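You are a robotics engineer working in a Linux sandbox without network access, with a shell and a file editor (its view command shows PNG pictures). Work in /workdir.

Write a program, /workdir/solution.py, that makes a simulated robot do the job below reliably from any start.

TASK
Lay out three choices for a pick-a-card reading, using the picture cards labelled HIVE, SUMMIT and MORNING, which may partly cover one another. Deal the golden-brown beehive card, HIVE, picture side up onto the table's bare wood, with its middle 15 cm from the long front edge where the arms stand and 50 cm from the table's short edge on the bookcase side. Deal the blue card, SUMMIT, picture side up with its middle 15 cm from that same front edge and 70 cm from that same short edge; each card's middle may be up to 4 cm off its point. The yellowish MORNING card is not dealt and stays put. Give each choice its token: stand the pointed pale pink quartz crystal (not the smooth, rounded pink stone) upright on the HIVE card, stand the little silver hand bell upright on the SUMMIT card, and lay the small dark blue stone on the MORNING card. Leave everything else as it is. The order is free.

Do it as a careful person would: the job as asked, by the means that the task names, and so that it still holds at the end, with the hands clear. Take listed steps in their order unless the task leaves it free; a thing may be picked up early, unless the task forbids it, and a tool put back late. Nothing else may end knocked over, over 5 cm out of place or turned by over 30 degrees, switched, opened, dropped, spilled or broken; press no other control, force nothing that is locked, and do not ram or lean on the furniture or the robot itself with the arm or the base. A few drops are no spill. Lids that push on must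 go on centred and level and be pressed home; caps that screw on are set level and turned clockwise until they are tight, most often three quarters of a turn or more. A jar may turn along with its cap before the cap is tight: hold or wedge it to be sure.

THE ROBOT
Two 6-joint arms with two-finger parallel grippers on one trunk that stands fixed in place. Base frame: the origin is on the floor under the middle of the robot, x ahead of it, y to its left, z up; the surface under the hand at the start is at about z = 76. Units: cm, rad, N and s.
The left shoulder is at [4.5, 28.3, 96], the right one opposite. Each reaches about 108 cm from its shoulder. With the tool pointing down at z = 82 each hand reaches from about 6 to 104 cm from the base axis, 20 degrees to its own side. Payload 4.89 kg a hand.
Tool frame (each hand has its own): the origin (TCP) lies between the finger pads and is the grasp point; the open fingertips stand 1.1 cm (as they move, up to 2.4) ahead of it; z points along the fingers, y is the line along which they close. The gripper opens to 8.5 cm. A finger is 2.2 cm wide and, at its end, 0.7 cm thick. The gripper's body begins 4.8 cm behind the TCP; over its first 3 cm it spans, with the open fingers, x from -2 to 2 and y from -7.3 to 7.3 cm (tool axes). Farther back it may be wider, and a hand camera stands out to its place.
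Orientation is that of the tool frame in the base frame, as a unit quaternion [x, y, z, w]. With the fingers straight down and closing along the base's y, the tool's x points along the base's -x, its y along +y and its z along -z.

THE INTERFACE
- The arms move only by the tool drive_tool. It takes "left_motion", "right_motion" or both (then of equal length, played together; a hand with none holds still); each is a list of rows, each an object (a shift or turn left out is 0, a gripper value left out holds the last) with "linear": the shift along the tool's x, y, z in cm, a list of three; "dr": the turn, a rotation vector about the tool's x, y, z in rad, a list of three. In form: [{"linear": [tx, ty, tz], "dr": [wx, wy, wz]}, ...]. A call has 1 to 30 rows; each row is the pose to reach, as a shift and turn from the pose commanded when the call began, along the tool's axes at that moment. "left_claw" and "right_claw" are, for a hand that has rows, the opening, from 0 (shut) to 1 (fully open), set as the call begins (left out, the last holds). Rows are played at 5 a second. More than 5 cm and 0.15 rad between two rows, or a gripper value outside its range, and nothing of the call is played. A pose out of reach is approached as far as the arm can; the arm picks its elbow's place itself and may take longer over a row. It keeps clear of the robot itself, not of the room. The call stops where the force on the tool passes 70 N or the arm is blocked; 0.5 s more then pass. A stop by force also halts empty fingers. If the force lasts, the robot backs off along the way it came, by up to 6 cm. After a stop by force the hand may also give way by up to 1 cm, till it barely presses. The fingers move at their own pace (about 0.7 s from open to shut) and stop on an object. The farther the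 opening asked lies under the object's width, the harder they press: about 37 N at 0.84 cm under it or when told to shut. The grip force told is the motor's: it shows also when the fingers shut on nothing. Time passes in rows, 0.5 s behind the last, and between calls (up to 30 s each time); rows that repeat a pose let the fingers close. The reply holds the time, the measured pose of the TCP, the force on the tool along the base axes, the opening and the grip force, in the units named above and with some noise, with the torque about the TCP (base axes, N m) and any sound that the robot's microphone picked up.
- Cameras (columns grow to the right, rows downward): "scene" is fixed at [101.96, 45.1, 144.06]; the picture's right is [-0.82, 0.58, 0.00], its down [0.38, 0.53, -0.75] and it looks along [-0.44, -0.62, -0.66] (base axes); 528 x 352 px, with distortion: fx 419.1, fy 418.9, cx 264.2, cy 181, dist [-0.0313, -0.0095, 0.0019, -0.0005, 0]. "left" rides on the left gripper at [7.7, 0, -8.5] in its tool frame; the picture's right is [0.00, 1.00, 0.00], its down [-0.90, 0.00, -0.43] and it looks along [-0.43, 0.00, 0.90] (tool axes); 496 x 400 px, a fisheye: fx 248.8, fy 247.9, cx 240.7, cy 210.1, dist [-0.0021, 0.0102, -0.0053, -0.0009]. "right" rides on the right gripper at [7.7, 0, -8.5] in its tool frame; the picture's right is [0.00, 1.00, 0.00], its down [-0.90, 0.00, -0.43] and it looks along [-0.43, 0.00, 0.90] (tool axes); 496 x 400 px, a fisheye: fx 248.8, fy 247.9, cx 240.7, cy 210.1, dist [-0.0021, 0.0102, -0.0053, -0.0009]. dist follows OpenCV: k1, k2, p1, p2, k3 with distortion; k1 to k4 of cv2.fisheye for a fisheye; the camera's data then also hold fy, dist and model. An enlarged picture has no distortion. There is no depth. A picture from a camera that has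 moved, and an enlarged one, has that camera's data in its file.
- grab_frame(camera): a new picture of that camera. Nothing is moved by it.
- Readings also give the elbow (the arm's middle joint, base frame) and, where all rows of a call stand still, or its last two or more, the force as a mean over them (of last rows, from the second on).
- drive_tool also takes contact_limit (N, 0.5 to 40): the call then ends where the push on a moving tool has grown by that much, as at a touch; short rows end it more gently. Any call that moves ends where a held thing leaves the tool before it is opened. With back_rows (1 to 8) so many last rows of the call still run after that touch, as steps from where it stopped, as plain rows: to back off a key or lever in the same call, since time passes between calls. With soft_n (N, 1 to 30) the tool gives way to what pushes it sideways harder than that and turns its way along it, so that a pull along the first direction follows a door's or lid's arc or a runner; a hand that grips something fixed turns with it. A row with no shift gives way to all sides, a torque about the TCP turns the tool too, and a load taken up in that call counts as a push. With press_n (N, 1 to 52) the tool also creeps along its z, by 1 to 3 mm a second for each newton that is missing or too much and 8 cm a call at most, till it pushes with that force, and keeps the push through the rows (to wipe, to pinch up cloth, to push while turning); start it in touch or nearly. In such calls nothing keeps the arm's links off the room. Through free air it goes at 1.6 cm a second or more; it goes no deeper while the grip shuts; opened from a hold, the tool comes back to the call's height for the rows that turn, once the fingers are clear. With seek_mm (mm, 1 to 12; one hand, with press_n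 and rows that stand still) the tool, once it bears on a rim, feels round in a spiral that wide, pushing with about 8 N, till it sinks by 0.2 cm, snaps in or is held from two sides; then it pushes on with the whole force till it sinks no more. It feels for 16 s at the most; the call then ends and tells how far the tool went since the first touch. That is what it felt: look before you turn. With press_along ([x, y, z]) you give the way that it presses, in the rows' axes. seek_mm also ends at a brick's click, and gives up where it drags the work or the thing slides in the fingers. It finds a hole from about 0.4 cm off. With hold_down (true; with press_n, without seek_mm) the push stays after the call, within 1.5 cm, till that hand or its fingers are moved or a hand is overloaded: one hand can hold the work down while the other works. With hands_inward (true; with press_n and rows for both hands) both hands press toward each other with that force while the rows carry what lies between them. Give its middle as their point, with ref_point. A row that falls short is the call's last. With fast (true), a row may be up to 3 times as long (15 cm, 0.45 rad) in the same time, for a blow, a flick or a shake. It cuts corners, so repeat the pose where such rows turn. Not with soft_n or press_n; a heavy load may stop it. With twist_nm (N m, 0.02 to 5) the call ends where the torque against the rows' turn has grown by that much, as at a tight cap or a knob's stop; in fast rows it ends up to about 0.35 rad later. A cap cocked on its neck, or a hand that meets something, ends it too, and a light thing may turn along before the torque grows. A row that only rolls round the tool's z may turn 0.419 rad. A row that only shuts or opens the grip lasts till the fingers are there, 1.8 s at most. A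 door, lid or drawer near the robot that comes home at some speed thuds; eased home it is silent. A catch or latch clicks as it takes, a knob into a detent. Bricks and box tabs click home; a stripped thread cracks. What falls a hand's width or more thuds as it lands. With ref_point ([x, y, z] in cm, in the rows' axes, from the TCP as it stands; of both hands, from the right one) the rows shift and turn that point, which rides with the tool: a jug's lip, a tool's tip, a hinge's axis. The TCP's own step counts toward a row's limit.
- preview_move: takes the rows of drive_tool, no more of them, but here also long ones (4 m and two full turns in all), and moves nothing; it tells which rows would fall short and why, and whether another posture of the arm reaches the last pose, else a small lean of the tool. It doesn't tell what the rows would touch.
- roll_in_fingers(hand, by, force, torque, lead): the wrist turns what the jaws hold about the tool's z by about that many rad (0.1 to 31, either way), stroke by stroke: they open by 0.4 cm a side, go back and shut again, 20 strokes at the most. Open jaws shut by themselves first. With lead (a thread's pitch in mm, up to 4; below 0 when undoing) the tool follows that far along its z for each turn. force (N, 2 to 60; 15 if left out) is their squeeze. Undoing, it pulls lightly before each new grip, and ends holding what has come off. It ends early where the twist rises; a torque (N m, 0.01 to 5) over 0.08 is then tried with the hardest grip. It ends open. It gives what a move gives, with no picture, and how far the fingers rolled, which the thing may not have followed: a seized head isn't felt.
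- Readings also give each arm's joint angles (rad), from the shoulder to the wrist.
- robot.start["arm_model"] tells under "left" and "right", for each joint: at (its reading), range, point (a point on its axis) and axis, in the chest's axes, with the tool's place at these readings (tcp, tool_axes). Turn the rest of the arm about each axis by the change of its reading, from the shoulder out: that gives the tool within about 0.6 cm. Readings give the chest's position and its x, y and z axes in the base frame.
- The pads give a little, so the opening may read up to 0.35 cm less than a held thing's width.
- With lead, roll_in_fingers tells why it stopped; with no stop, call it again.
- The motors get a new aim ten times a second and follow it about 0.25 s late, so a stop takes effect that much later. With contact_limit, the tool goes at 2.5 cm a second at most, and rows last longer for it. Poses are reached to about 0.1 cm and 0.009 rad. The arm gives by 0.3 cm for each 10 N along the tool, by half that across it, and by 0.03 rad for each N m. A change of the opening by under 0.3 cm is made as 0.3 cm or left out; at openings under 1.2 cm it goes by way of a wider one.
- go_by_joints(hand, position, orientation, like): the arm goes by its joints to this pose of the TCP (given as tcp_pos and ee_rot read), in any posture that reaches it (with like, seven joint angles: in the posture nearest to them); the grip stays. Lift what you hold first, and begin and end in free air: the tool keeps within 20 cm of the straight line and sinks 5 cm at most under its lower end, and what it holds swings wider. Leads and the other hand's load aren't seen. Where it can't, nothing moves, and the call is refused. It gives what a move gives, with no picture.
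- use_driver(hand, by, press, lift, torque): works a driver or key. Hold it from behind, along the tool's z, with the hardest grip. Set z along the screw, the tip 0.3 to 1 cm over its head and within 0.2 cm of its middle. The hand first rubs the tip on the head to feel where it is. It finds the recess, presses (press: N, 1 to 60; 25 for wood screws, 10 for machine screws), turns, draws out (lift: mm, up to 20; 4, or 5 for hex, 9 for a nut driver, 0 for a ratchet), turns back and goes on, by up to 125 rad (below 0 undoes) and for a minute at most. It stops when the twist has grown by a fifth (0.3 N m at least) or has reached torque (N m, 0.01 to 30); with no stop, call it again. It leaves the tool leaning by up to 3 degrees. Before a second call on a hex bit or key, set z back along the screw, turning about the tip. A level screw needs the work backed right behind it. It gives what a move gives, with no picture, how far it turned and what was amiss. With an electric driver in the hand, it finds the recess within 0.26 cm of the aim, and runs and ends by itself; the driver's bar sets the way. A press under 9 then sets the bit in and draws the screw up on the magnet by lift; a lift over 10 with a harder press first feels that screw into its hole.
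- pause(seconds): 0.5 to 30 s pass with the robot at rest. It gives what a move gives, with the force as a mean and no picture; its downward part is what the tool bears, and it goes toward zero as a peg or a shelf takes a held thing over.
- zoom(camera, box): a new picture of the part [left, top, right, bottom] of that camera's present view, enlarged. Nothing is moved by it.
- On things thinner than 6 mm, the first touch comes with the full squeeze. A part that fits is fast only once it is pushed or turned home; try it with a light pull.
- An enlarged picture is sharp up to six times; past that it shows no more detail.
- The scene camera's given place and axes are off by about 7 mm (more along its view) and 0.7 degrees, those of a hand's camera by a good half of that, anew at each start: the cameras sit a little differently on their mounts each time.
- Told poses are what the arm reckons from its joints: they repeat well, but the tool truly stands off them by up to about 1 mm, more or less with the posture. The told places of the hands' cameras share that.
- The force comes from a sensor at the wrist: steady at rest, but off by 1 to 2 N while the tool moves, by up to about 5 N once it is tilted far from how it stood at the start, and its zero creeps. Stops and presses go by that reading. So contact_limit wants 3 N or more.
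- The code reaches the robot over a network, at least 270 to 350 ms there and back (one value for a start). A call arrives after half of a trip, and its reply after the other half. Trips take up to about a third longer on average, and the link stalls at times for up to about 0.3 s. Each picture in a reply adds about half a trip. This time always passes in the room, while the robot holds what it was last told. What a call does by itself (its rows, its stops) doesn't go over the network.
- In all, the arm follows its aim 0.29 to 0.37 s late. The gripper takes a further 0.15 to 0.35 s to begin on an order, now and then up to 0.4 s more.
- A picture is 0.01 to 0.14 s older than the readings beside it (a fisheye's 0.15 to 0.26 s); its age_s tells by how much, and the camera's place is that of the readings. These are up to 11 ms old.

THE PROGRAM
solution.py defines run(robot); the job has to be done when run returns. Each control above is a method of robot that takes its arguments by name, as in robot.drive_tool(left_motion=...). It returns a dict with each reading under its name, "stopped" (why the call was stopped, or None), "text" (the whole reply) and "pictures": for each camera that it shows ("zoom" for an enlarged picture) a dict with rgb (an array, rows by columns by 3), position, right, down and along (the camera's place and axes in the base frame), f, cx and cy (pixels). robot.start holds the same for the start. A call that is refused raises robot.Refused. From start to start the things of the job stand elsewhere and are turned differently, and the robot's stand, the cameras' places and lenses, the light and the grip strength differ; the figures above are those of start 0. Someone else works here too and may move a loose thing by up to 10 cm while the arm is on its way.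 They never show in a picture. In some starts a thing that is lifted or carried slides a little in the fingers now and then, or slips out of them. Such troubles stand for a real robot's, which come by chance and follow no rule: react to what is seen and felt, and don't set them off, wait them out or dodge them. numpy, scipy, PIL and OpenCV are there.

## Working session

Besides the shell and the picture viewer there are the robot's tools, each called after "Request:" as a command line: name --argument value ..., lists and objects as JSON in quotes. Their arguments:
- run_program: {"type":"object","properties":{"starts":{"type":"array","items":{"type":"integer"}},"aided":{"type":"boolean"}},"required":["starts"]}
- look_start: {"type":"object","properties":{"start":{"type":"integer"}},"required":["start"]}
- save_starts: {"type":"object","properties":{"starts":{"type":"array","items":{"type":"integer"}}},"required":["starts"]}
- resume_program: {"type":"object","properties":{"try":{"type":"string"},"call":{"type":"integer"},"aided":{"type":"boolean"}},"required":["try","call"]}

Start 0 reads:
t: 0.0
left_tcp_pos: [62.53, 22.52, 109.79]
left_ee_rot: [0.001, 1.0, 0.0, 0.0]
left_contact_force: [0.0, 0.0, 0.0]
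left_wrist_torque: [0.0, 0.0, 0.0]
left_finger_gap: 8.52
left_finger_force: 0.0
left_joint angles: [0.105, 0.218, 0.0, 1.442, 1.662, 1.571, 0.105]
left_elbow: [15.11, 40.32, 137.49]
right_tcp_pos: [54.2, -26.61, 107.93]
right_ee_rot: [0.001, 1.0, 0.0, 0.0]
right_contact_force: [0.0, 0.0, 0.0]
right_wrist_torque: [0.0, 0.0, 0.0]
right_finger_gap: 8.52
right_finger_force: 0.1
right_joint angles: [0.042, 0.003, 0.0, 1.731, 1.733, 1.571, 0.042]
right_elbow: [6.09, -41.31, 138.5]
chest position: [-0.02, 0.03, 96.0]
chest axes: [[1.0, -0.0002, 0.0], [0.0002, 1.0, 0.0], [0.0, 0.0, 1.0]]
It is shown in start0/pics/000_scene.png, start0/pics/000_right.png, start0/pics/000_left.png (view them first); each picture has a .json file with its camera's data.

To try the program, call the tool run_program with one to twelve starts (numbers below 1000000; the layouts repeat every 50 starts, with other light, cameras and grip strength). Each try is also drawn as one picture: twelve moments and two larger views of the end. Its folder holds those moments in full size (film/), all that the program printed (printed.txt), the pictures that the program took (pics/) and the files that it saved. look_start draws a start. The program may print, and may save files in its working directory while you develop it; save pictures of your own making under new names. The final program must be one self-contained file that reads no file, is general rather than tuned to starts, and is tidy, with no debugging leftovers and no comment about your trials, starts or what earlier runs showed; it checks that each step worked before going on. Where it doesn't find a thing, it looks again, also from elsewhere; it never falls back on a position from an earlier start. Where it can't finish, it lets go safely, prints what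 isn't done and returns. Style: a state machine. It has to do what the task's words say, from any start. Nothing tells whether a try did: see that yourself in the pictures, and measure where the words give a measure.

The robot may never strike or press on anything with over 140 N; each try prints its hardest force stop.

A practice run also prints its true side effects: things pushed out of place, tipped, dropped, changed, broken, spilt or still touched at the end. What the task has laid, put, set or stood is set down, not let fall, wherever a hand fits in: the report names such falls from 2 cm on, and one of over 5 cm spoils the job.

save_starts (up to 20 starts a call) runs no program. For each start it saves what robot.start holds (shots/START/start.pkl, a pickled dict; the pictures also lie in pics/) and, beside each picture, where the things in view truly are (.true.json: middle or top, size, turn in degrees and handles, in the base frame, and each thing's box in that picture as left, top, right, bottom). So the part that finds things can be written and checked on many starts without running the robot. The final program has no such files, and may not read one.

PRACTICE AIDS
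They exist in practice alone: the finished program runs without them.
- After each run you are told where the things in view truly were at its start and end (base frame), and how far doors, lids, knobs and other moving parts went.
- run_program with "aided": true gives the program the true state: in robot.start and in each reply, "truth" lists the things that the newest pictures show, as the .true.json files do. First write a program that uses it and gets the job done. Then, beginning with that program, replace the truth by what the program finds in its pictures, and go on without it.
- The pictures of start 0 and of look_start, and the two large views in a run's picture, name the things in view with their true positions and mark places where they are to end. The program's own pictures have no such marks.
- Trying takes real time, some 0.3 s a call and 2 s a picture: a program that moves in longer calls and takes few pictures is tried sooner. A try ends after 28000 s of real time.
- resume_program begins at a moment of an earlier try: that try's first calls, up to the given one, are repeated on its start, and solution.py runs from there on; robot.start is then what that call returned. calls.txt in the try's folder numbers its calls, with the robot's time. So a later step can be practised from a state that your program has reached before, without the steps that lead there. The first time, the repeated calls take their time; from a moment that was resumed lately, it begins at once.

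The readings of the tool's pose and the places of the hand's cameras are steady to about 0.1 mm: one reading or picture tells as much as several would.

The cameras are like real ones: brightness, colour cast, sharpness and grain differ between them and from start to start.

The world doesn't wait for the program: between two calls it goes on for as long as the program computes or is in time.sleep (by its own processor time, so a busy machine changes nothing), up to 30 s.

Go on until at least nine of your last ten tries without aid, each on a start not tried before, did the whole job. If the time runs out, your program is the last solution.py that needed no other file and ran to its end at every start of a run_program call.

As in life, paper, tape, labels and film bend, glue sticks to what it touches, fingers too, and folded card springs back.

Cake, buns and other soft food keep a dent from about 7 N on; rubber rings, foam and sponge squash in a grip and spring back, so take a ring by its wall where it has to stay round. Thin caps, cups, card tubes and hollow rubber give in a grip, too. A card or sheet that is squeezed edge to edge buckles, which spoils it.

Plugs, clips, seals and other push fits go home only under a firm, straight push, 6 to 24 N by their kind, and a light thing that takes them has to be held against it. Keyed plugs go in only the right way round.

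```bash
cd /workdir; ls -laR . | head -50; cat start0/pics/*.json; nproc; python3 -c "import cv2, numpy, scipy; print(cv2.__version__, numpy.__version__, scipy.__version__)"; pip list 2>/dev/null
```

```text
.:
total 16
drwxr-xr-x  4 agent agent 4096 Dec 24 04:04 .
drwxr-xr-x 22 root  root  4096 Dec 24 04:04 ..
drwxr-xr-x  2 agent agent 4096 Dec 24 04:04 pics
drwxr-xr-x  3 agent agent 4096 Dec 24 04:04 start0

./pics:
total 8
drwxr-xr-x 2 agent agent 4096 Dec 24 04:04 .
drwxr-xr-x 4 agent agent 4096 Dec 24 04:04 ..

./start0:
total 12
drwxr-xr-x 3 agent agent 4096 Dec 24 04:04 .
drwxr-xr-x 4 agent agent 4096 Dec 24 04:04 ..
drwxr-xr-x 2 agent agent 4096 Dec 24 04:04 pics

./start0/pics:
total 928
drwxr-xr-x 2 agent agent   4096 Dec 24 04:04 .
drwxr-xr-x 3 agent agent   4096 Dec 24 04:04 ..
-rw-r--r-- 1 agent agent    273 Jan  1  1970 000_left.json
-rw-r--r-- 1 agent agent 319948 Jan  1  1970 000_left.png
-rw-r--r-- 1 agent agent    270 Jan  1  1970 000_right.json
-rw-r--r-- 1 agent agent 280149 Jan  1  1970 000_right.png
-rw-r--r-- 1 agent agent    275 Jan  1  1970 000_scene.json
-rw-r--r-- 1 agent agent 322677 Jan  1  1970 000_scene.png
{"position": [54.88, 22.51, 118.25], "right": [0.0032, 1.0, -0.0018], "down": [0.9025, -0.0021, 0.4306], "along": [0.4306, -0.0031, -0.9025], "f": 248.8, "cx": 240.7, "cy": 210.1, "fy": 247.9, "dist": [-0.0021, 0.0102, -0.0053, -0.0009], "model": "fisheye", "age_s": 0.233}{"position": [46.54, -26.56, 116.5], "right": [0.0028, 1.0, -0.0008], "down": [0.903, -0.0022, 0.4295], "along": [0.4295, -0.002, -0.903], "f": 248.8, "cx": 240.7, "cy": 210.1, "fy": 247.9, "dist": [-0.0021, 0.0102, -0.0053, -0.0009], "model": "fisheye", "age_s": 0.215}{"position": [101.96, 45.1, 144.06], "right": [-0.8155, 0.5787, 0.0], "down": [0.3796, 0.5349, -0.7548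], "along": [-0.4368, -0.6156, -0.656], "f": 419.1, "cx": 264.2, "cy": 181.0, "fy": 418.9, "dist": [-0.0313, -0.0095, 0.0019, -0.0005, 0], "model": "radial", "age_s": 0.119}2
4.12.0 2.3.5 1.16.1
```

View /workdir/start0/pics/000_scene.png

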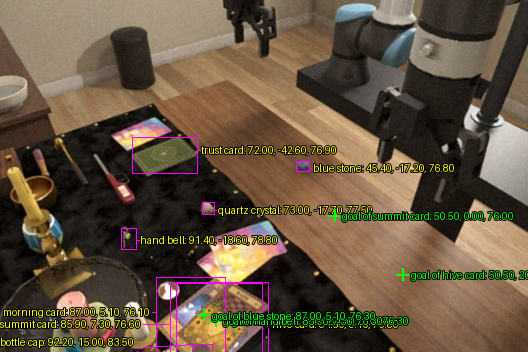

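View /workdir/start0/pics/000_right.png

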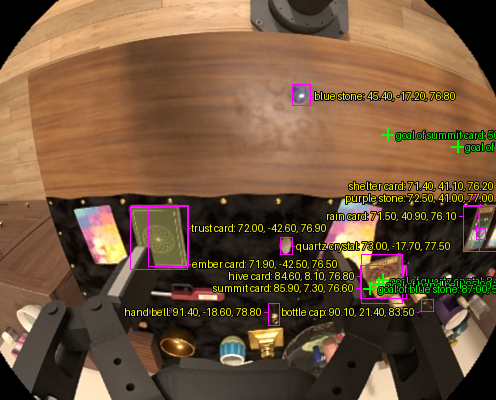

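View /workdir/start0/pics/000_left.png

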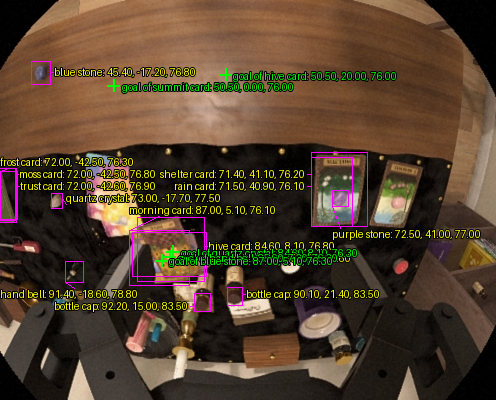

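Request:
save_starts --starts '[0,1,2,3,4,5,6,7,8,9,10,11,12,13,14,15,16,17,18,19]'

```text
shots/0: start.pkl, pics/000_scene.true.json, pics/000_right.true.json, pics/000_left.true.json
shots/1: start.pkl, pics/000_scene.true.json, pics/000_right.true.json, pics/000_left.true.json
shots/2: start.pkl, pics/000_scene.true.json, pics/000_right.true.json, pics/000_left.true.json
shots/3: start.pkl, pics/000_scene.true.json, pics/000_right.true.json, pics/000_left.true.json
shots/4: start.pkl, pics/000_scene.true.json, pics/000_right.true.json, pics/000_left.true.json
shots/5: start.pkl, pics/000_scene.true.json, pics/000_right.true.json, pics/000_left.true.json
shots/6: start.pkl, pics/000_scene.true.json, pics/000_right.true.json, pics/000_left.true.json
shots/7: start.pkl, pics/000_scene.true.json, pics/000_right.true.json, pics/000_left.true.json
shots/8: start.pkl, pics/000_scene.true.json, pics/000_right.true.json, pics/000_left.true.json
shots/9: start.pkl, pics/000_scene.true.json, pics/000_right.true.json, pics/000_left.true.json
shots/10: start.pkl, pics/000_scene.true.json, pics/000_right.true.json, pics/000_left.true.json
shots/11: start.pkl, pics/000_scene.true.json, pics/000_right.true.json, pics/000_left.true.json
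shots/12: start.pkl, pics/000_scene.true.json, pics/000_right.true.json, pics/000_left.true.json
shots/13: start.pkl, pics/000_scene.true.json, pics/000_right.true.json, pics/000_left.true.json
shots/14: start.pkl, pics/000_scene.true.json, pics/000_right.true.json, pics/000_left.true.json
shots/15: start.pkl, pics/000_scene.true.json, pics/000_right.true.json, pics/000_left.true.json
shots/16: start.pkl, pics/000_scene.true.json, pics/000_right.true.json, pics/000_left.true.json
shots/17: start.pkl, pics/000_scene.true.json, pics/000_right.true.json, pics/000_left.true.json
shots/18: start.pkl, pics/000_scene.true.json, pics/000_right.true.json, pics/000_left.true.json
shots/19: start.pkl, pics/000_scene.true.json, pics/000_right.true.json, pics/000_left.true.json
```

```bash
cd /workdir; ls shots/0 shots/0/pics; cat shots/0/pics/000_left.true.json; echo; python3 -c "
import pickle
d=pickle.load(open('shots/0/start.pkl','rb'))
for k,v in d.items():
    if k=='pictures':
        for c,p in v.items(): print(c,{a:(b.shape if a=='rgb' else b) for a,b in p.items()})
    else: print(k,':',v)
"
```

```text
shots/0:
pics
start.pkl

shots/0/pics:
000_left.json
000_left.png
000_left.true.json
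000_right.json
000_right.png
000_right.true.json
000_scene.json
000_scene.png
000_scene.true.json
{"time_s": 0.0, "things": [{"name": "hive card", "centre": [84.6, 8.1, 76.8], "corners": [[92.8, 5.5, 76.4], [90.0, 14.8, 77.1], [76.4, 10.7, 77.1], [79.2, 1.5, 76.3]], "top_z": 77.2, "own_corners": [[76.4, 10.7, 77.1], [79.2, 1.5, 76.3], [92.8, 5.5, 76.4], [90.0, 14.8, 77.1]], "lies_open": 1.0, "box": [137, 217, 204, 281]}, {"name": "bare table edge", "top": [48.5, 0.0, 76.0], "size": [132.0, 25.0], "yaw": -90.0}, {"name": "summit card", "centre": [85.9, 7.3, 76.6], "corners": [[91.9, 1.2, 76.1], [89.4, 15.1, 77.1], [79.9, 13.5, 77.2], [82.3, -0.5, 76.1]], "top_z": 77.2, "own_corners": [[79.9, 13.5, 77.2], [82.3, -0.5, 76.1], [91.9, 1.2, 76.1], [89.4, 15.1, 77.1]], "lies_open": 1.0, "box": [132, 232, 206, 276]}, {"name": "quartz crystal", "centre": [73.0, -17.7, 77.5], "size": [2.8, 2.0, 3.0], "yaw": -16.0, "tilt": 0, "foot_top_z": [76.0, 79.0], "box": [51, 193, 62, 208]}, {"name": "hand bell", "centre": [91.4, -18.6, 78.8], "size": [2.4, 2.3, 5.5], "yaw": -11.0, "tilt": 0, "foot_top_z": [76.0, 81.5], "box": [65, 261, 83, 282]}, {"name": "blue stone", "centre": [45.4, -17.2, 76.8], "size": [3.2, 2.6, 1.7], "yaw": -6.0, "tilt": 0, "foot_top_z": [76.0, 77.7], "box": [31, 61, 50, 84]}, {"name": "morning card", "centre": [87.0, 5.1, 76.1], "corners": [[94.8, 1.6, 76.0], [93.1, 11.1, 76.0], [79.1, 8.6, 76.0], [80.9, -1.0, 76.1]], "top_z": 76.1, "own_corners": [[79.1, 8.6, 76.0], [80.9, -1.0, 76.1], [94.8, 1.6, 76.0], [93.1, 11.1, 76.0]], "lies_open": 1.0, "box": [129, 230, 189, 285]}, {"name": "bottle cap", "centre": [90.1, 21.4, 83.5], "size": [2.7, 2.7, 2.2], "yaw": -70.0, "tilt": 0, "foot_top_z": [82.4, 84.6], "box": [227, 287, 242, 305]}, {"name": "purple stone", "centre": [72.5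, 41.0, 77.0], "size": [3.2, 2.4, 1.7], "yaw": 145.0, "tilt": 0, "foot_top_z": [76.2, 77.9], "box": [332, 190, 348, 206]}, {"name": "trust card", "centre": [72.0, -42.6, 76.9], "corners": [[79.2, -47.3, 76.9], [79.0, -37.6, 76.9], [64.8, -37.9, 76.8], [65.0, -47.6, 76.8]], "top_z": 76.9, "own_corners": [[64.8, -37.9, 76.8], [65.0, -47.6, 76.8], [79.2, -47.3, 76.9], [79.0, -37.6, 76.9]], "lies_open": 1.0, "box": [-19, 168, 16, 222]}, {"name": "moss card", "centre": [72.0, -42.5, 76.8], "corners": [[79.2, -47.2, 76.8], [79.0, -37.5, 76.8], [64.8, -37.8, 76.8], [65.0, -47.5, 76.8]], "top_z": 76.9, "own_corners": [[64.8, -37.8, 76.8], [65.0, -47.5, 76.8], [79.2, -47.2, 76.8], [79.0, -37.5, 76.8]], "lies_open": 1.0, "box": [-17, 168, 15, 220]}, {"name": "rain card", "centre": [71.5, 40.9, 76.1], "corners": [[78.9, 36.6, 76.1], [78.2, 46.3, 76.1], [64.1, 45.3, 76.1], [64.7, 35.6, 76.1]], "top_z": 76.1, "own_corners": [[64.1, 45.3, 76.1], [64.7, 35.6, 76.1], [78.9, 36.6, 76.1], [78.2, 46.3, 76.1]], "lies_open": 1.0, "box": [311, 157, 352, 226]}, {"name": "shelter card", "centre": [71.4, 41.1, 76.2], "corners": [[78.8, 36.7, 76.1], [78.2, 46.4, 76.1], [64.0, 45.5, 76.1], [64.6, 35.8, 76.1]], "top_z": 76.2, "own_corners": [[64.0, 45.5, 76.1], [64.6, 35.8, 76.1], [78.8, 36.7, 76.1], [78.2, 46.4, 76.1]], "lies_open": 1.0, "box": [311, 152, 367, 226]}, {"name": "ember card", "centre": [71.9, -42.5, 76.5], "corners": [[79.1, -47.2, 76.5], [78.9, -37.5, 76.4], [64.7, -37.8, 76.4], [64.9, -47.5, 76.4]], "top_z": 76.5, "own_corners": [[64.7, -37.8, 76.4], [64.9, -47.5, 76.4], [79.1, -47.2, 76.5], [78.9, -37.5, 76.4]], "lies_open": 1.0}, {"name": "frost card", "centre": [72.0, -42.5, 76.3], "corners": [[79.2, -47.2, 76.2], [79.0, -37.5, 76.2], [64.8, -37.7, 76.2], [65.0, -47.4, 76.2]], "top_z":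 76.3, "own_corners": [[64.8, -37.7, 76.2], [65.0, -47.4, 76.2], [79.2, -47.2, 76.2], [79.0, -37.5, 76.2]], "lies_open": 1.0, "box": [0, 171, 17, 219]}, {"name": "bottle cap", "centre": [92.2, 15.0, 83.5], "size": [2.7, 2.7, 2.2], "yaw": -56.0, "tilt": 0, "foot_top_z": [82.4, 84.6], "box": [194, 293, 210, 311]}]}
stopped : None
text : t: 0.0
left_tcp_pos: [62.53, 22.52, 109.79]
left_ee_rot: [0.001, 1.0, 0.0, 0.0]
left_contact_force: [0.0, 0.0, 0.0]
left_wrist_torque: [0.0, 0.0, 0.0]
left_finger_gap: 8.52
left_finger_force: 0.0
left_joint angles: [0.105, 0.218, 0.0, 1.442, 1.662, 1.571, 0.105]
left_elbow: [15.11, 40.32, 137.49]
right_tcp_pos: [54.2, -26.61, 107.93]
right_ee_rot: [0.001, 1.0, 0.0, 0.0]
right_contact_force: [0.0, 0.0, 0.0]
right_wrist_torque: [0.0, 0.0, 0.0]
right_finger_gap: 8.52
right_finger_force: 0.1
right_joint angles: [0.042, 0.003, 0.0, 1.731, 1.733, 1.571, 0.042]
right_elbow: [6.09, -41.31, 138.5]
chest position: [-0.02, 0.03, 96.0]
chest axes: [[1.0, -0.0002, 0.0], [0.0002, 1.0, 0.0], [0.0, 0.0, 1.0]]
t : 0.0
left_tcp_pos : [62.53, 22.52, 109.79]
left_ee_rot : [0.001, 1.0, 0.0, 0.0]
left_contact_force : [0.0, 0.0, 0.0]
left_wrist_torque : [0.0, 0.0, 0.0]
left_finger_gap : 8.52
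left_finger_force : 0.0
left_joint angles : [0.105, 0.218, 0.0, 1.442, 1.662, 1.571, 0.105]
left_elbow : [15.11, 40.32, 137.49]
right_tcp_pos : [54.2, -26.61, 107.93]
right_ee_rot : [0.001, 1.0, 0.0, 0.0]
right_contact_force : [0.0, 0.0, 0.0]
right_wrist_torque : [0.0, 0.0, 0.0]
right_finger_gap : 8.52
right_finger_force : 0.1
right_joint angles : [0.042, 0.003, 0.0, 1.731, 1.733, 1.571, 0.042]
right_elbow : [6.09, -41.31, 138.5]
chest position : [-0.02, 0.03, 96.0]
chest axes : [[1.0, -0.0002, 0.0], [0.0002, 1.0, 0.0], [0.0, 0.0, 1.0]]
scene {'position': array([101.96,  45.1 , 144.06]), 'right': array([-0.8155,  0.5787,  0.    ]), 'down': array([ 0.3796,  0.5349, -0.7548]), 'along': array([-0.4368, -0.6156, -0.656 ]), 'f': 419.1, 'cx': 264.2, 'cy': 181.0, 'fy': 418.9, 'dist': array([-0.0313, -0.0095,  0.0019, -0.0005,  0.    ]), 'model': 'radial', 'age_s': 0.119, 'rgb': (352, 528, 3)}
right {'position': array([ 46.54, -26.56, 116.5 ]), 'right': array([ 2.8e-03,  1.0e+00, -8.0e-04]), 'down': array([ 0.903 , -0.0022,  0.4295]), 'along': array([ 0.4295, -0.002 , -0.903 ]), 'f': 248.8, 'cx': 240.7, 'cy': 210.1, 'fy': 247.9, 'dist': array([-0.0021,  0.0102, -0.0053, -0.0009]), 'model': 'fisheye', 'age_s': 0.215, 'rgb': (400, 496, 3)}
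left {'position': array([ 54.88,  22.51, 118.25]), 'right': array([ 0.0032,  1.    , -0.0018]), 'down': array([ 0.9025, -0.0021,  0.4306]), 'along': array([ 0.4306, -0.0031, -0.9025]), 'f': 248.8, 'cx': 240.7, 'cy': 210.1, 'fy': 247.9, 'dist': array([-0.0021,  0.0102, -0.0053, -0.0009]), 'model': 'fisheye', 'age_s': 0.233, 'rgb': (400, 496, 3)}
arm_model : {'left': {'at': [0.10524, 0.21817, 0.0, 1.44234, 1.66086, 1.5701, 0.10402], 'range': [[-2.96706, 2.96706], [-1.65806, 1.95477], [0.0, 0.0], [0.03491, 2.86234], [-1.15192, 4.76475], [-2.96706, 2.96706], [-3.05433, 3.05433]], 'point': [[6.0, 42.0, 0.0], [4.55, 28.28, 0.0], [4.55, 28.28, 0.0], [15.07, 40.34, 41.49], [53.9, 36.24, 37.98], [52.57, 23.61, 37.98], [62.51, 22.55, 27.99]], 'axis': [[0.0, 0.0, -1.0], [0.105, 0.9945, 0.0], [0.0, 0.0, 0.0], [0.105, 0.9945, 0.0], [-0.105, -0.9945, 0.0], [0.9945, -0.105, 0.0004], [-0.0004, 0.0008, 1.0]], 'slides': [False, False, False, False, False, False, False], 'tcp': [62.52, 22.54, 13.78], 'tool_axes': [[-1.0, 0.0012, -0.0004], [0.0012, 1.0, -0.0008], [0.0004, -0.0008, -1.0]]}, 'right': {'at': [0.04154, 0.00279, 0.0, 1.73119, 1.73364, 1.57062, 0.04259], 'range': [[-2.96706, 2.96706], [-1.65806, 1.95477], [0.0, 0.0], [0.03491, 2.86234], [-1.15192, 4.76475], [-2.96706, 2.96706], [-3.05433, 3.05433]], 'point': [[6.0, -42.0, 0.0], [5.43, -28.21, 0.0], [5.43, -28.21, 0.0], [6.09, -41.3, 42.5], [44.74, -39.69, 36.13], [44.21, -27.0, 36.13], [54.2, -26.59, 26.13]], 'axis': [[0.0, 0.0, 1.0], [-0.0415, 0.9991, 0.0], [0.0, 0.0, 0.0], [-0.0415, 0.9991, 0.0], [0.0415, -0.9991, 0.0], [-0.9991, -0.0415, 0.0003], [-0.0003, 0.0001, -1.0]], 'slides': [False, False, False, False, False, False, False], 'tcp': [54.2, -26.59, 11.92], 'tool_axes': [[-1.0, 0.001, 0.0003], [0.001, 1.0, 0.0001], [-0.0003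, 0.0001, -1.0]]}}
```

Request:
save_starts --starts '[20,21,22,23,24,25,26,27,28,29]'

```text
shots/20: start.pkl, pics/000_scene.true.json, pics/000_right.true.json, pics/000_left.true.json
shots/21: start.pkl, pics/000_scene.true.json, pics/000_right.true.json, pics/000_left.true.json
shots/22: start.pkl, pics/000_scene.true.json, pics/000_right.true.json, pics/000_left.true.json
shots/23: start.pkl, pics/000_scene.true.json, pics/000_right.true.json, pics/000_left.true.json
shots/24: start.pkl, pics/000_scene.true.json, pics/000_right.true.json, pics/000_left.true.json
shots/25: start.pkl, pics/000_scene.true.json, pics/000_right.true.json, pics/000_left.true.json
shots/26: start.pkl, pics/000_scene.true.json, pics/000_right.true.json, pics/000_left.true.json
shots/27: start.pkl, pics/000_scene.true.json, pics/000_right.true.json, pics/000_left.true.json
shots/28: start.pkl, pics/000_scene.true.json, pics/000_right.true.json, pics/000_left.true.json
shots/29: start.pkl, pics/000_scene.true.json, pics/000_right.true.json, pics/000_left.true.json
```

```bash
cd /workdir; mkdir -p dev/out; cat > dev/montage.py <<'E'
import pickle,sys,numpy as np,cv2
def load(s): return pickle.load(open(f'/workdir/shots/{s}/start.pkl','rb'))
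if __name__=='__main__':
    cam=sys.argv[1]; ss=list(map(int,sys.argv[2].split(',')))
    ims=[load(s)['pictures'][cam]['rgb'][...,::-1].copy() for s in ss]
    for s,i in zip(ss,ims): cv2.putText(i,str(s),(5,20),0,0.7,(0,255,0),2)
    rows=[np.hstack(ims[i:i+3]) for i in range(0,len(ims),3)]
    cv2.imwrite(sys.argv[3],np.vstack(rows))
E
python3 dev/montage.py scene 0,1,2,3,4,5,6,7,8 dev/out/a.png; python3 dev/montage.py left 0,1,2,3,4,5,6,7,8 dev/out/b.png;python3 dev/montage.py right 0,1,2,3,4,5,6,7,8 dev/out/c.png
cat > dev/tr.py <<'E'
import json,glob,sys
def truth(s):
    T={}
    for f in sorted(glob.glob(f'/workdir/shots/{s}/pics/*.true.json')):
        for t in json.load(open(f))['things']:
            k=t['name']
            if k in T and T[k].get('centre')!=t.get('centre'): k+='2'
            T[k]=t
    return T
if __name__=='__main__':
  names=set()
  for s in range(30):
    T=truth(s); names|=set(T)
    print('---',s, T['bare table edge']['top'],T['bare table edge']['size'],T['bare table edge']['yaw'])
    for k in ['hive card','summit card','morning card']:
        print(' ',k,T[k]['centre'],T[k]['own_corners'],T[k]['lies_open']) if k in T else print(k,'none')
    for k in T:
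        if 'card' not in k and 'table' not in k and 'cap' not in k: print(' ',k,T[k]['centre'],T[k]['size'],T[k]['yaw'],T[k]['tilt'])
  print(names)
E
python3 dev/tr.py
```

```text
--- 0 [48.5, 0.0, 76.0] [132.0, 25.0] -90.0
  hive card [84.6, 8.1, 76.8] [[76.4, 10.7, 77.1], [79.2, 1.5, 76.3], [92.8, 5.5, 76.4], [90.0, 14.8, 77.1]] 1.0
  summit card [85.9, 7.3, 76.6] [[79.9, 13.5, 77.2], [82.3, -0.5, 76.1], [91.9, 1.2, 76.1], [89.4, 15.1, 77.1]] 1.0
  morning card [87.0, 5.1, 76.1] [[79.1, 8.6, 76.0], [80.9, -1.0, 76.1], [94.8, 1.6, 76.0], [93.1, 11.1, 76.0]] 1.0
  quartz crystal [73.0, -17.7, 77.5] [2.8, 2.0, 3.0] -16.0 0
  hand bell [91.4, -18.6, 78.8] [2.4, 2.3, 5.5] -11.0 0
  blue stone [45.4, -17.2, 76.8] [3.2, 2.6, 1.7] -6.0 0
  purple stone [72.5, 41.0, 77.0] [3.2, 2.4, 1.7] 145.0 0
--- 1 [53.5, 5.0, 76.0] [132.0, 25.0] -90.0
  hive card [89.6, 13.1, 76.8] [[81.4, 15.7, 77.1], [84.2, 6.5, 76.3], [97.8, 10.5, 76.4], [95.0, 19.8, 77.1]] 1.0
  summit card [90.9, 12.3, 76.6] [[84.9, 18.5, 77.2], [87.3, 4.5, 76.1], [96.9, 6.2, 76.1], [94.4, 20.1, 77.1]] 1.0
  morning card [92.0, 10.1, 76.1] [[84.1, 13.6, 76.0], [85.9, 4.0, 76.1], [99.8, 6.6, 76.0], [98.1, 16.1, 76.0]] 1.0
  quartz crystal [85.2, -27.4, 77.5] [2.8, 2.0, 3.0] -9.0 0
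  hand bell [74.4, -17.9, 78.8] [2.4, 2.3, 5.5] -97.0 0
  blue stone [50.8, -12.3, 76.8] [3.2, 2.6, 1.7] 141.0 0
--- 2 [53.5, 0.0, 76.0] [132.0, 25.0] -90.0
  hive card [89.6, 8.1, 76.8] [[81.4, 10.7, 77.1], [84.2, 1.5, 76.3], [97.8, 5.5, 76.4], [95.0, 14.8, 77.1]] 1.0
  summit card [90.9, 7.3, 76.6] [[84.9, 13.5, 77.2], [87.3, -0.5, 76.1], [96.9, 1.2, 76.1], [94.4, 15.1, 77.1]] 1.0
  morning card [92.0, 5.1, 76.1] [[84.1, 8.6, 76.0], [85.9, -1.0, 76.1], [99.8, 1.6, 76.0], [98.1, 11.1, 76.0]] 1.0
  quartz crystal [101.7, -27.2, 77.5] [2.8, 2.0, 3.0] 71.0 0
  hand bell [74.9, -23.8, 78.8] [2.4, 2.3, 5.5] -83.0 0
  blue stone [57.7, -44.4, 76.8] [3.2, 2.6, 1.7] -174.0 0
  purple stone [77.5, 41.0, 77.0] [3.2, 2.4, 1.7] 145.0 0
  jasper chip [91.7, 19.7, 76.3] [3.3, 2.4, 0.5] -70.0 0
  mint oil bottle [95.1, 21.4, 80.0] [3.4, 3.4, 8.0] -70.0 0
--- 3 [48.5, 5.0, 76.0] [132.0, 25.0] -90.0
  hive card [84.6, 13.1, 76.8] [[76.4, 15.7, 77.1], [79.2, 6.5, 76.3], [92.8, 10.5, 76.4], [90.0, 19.8, 77.1]] 1.0
  summit card [85.9, 12.3, 76.6] [[79.9, 18.5, 77.2], [82.3, 4.5, 76.1], [91.9, 6.2, 76.1], [89.4, 20.1, 77.1]] 1.0
  morning card [87.0, 10.1, 76.1] [[79.1, 13.6, 76.0], [80.9, 4.0, 76.1], [94.8, 6.6, 76.0], [93.1, 16.1, 76.0]] 1.0
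  quartz crystal [88.6, -4.2, 77.5] [2.8, 2.0, 3.0] -134.0 0
  hand bell [72.6, -14.7, 78.8] [2.4, 2.3, 5.5] 80.0 0
  blue stone [59.0, -4.2, 76.8] [3.2, 2.6, 1.7] 37.0 0
  purple stone [72.5, 46.0, 77.0] [3.2, 2.4, 1.7] 145.0 0
  white taper candle [98.7, 16.6, 93.8] [2.1, 2.0, 8.5] -90.0 0
  mint oil bottle [90.1, 26.4, 80.0] [3.4, 3.4, 8.0] -70.0 0
  jasper chip [86.7, 24.7, 76.3] [3.3, 2.4, 0.5] -70.0 0
--- 4 [43.5, 5.0, 76.0] [132.0, 25.0] -90.0
  hive card [79.6, 13.1, 76.8] [[71.4, 15.7, 77.1], [74.2, 6.5, 76.3], [87.8, 10.5, 76.4], [85.0, 19.8, 77.1]] 1.0
  summit card [80.9, 12.3, 76.6] [[74.9, 18.5, 77.2], [77.3, 4.5, 76.1], [86.9, 6.2, 76.1], [84.4, 20.1, 77.1]] 1.0
  morning card [82.0, 10.1, 76.1] [[74.1, 13.6, 76.0], [75.9, 4.0, 76.1], [89.8, 6.6, 76.0], [88.1, 16.1, 76.0]] 1.0
  quartz crystal [72.4, -14.4, 77.5] [2.8, 2.0, 3.0] 6.0 0
  hand bell [65.3, -15.5, 78.8] [2.4, 2.3, 5.5] -95.0 0
  blue stone [45.0, -34.8, 76.8] [3.2, 2.6, 1.7] 34.0 0Traceback (most recent call last):
  File "/workdir/dev/tr.py", line 18, in <module>
    if 'card' not in k and 'table' not in k and 'cap' not in k: print(' ',k,T[k]['centre'],T[k]['size'],T[k]['yaw'],T[k]['tilt'])
                                                                                           ~~~~^^^^^^^^
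KeyError: 'size'
```

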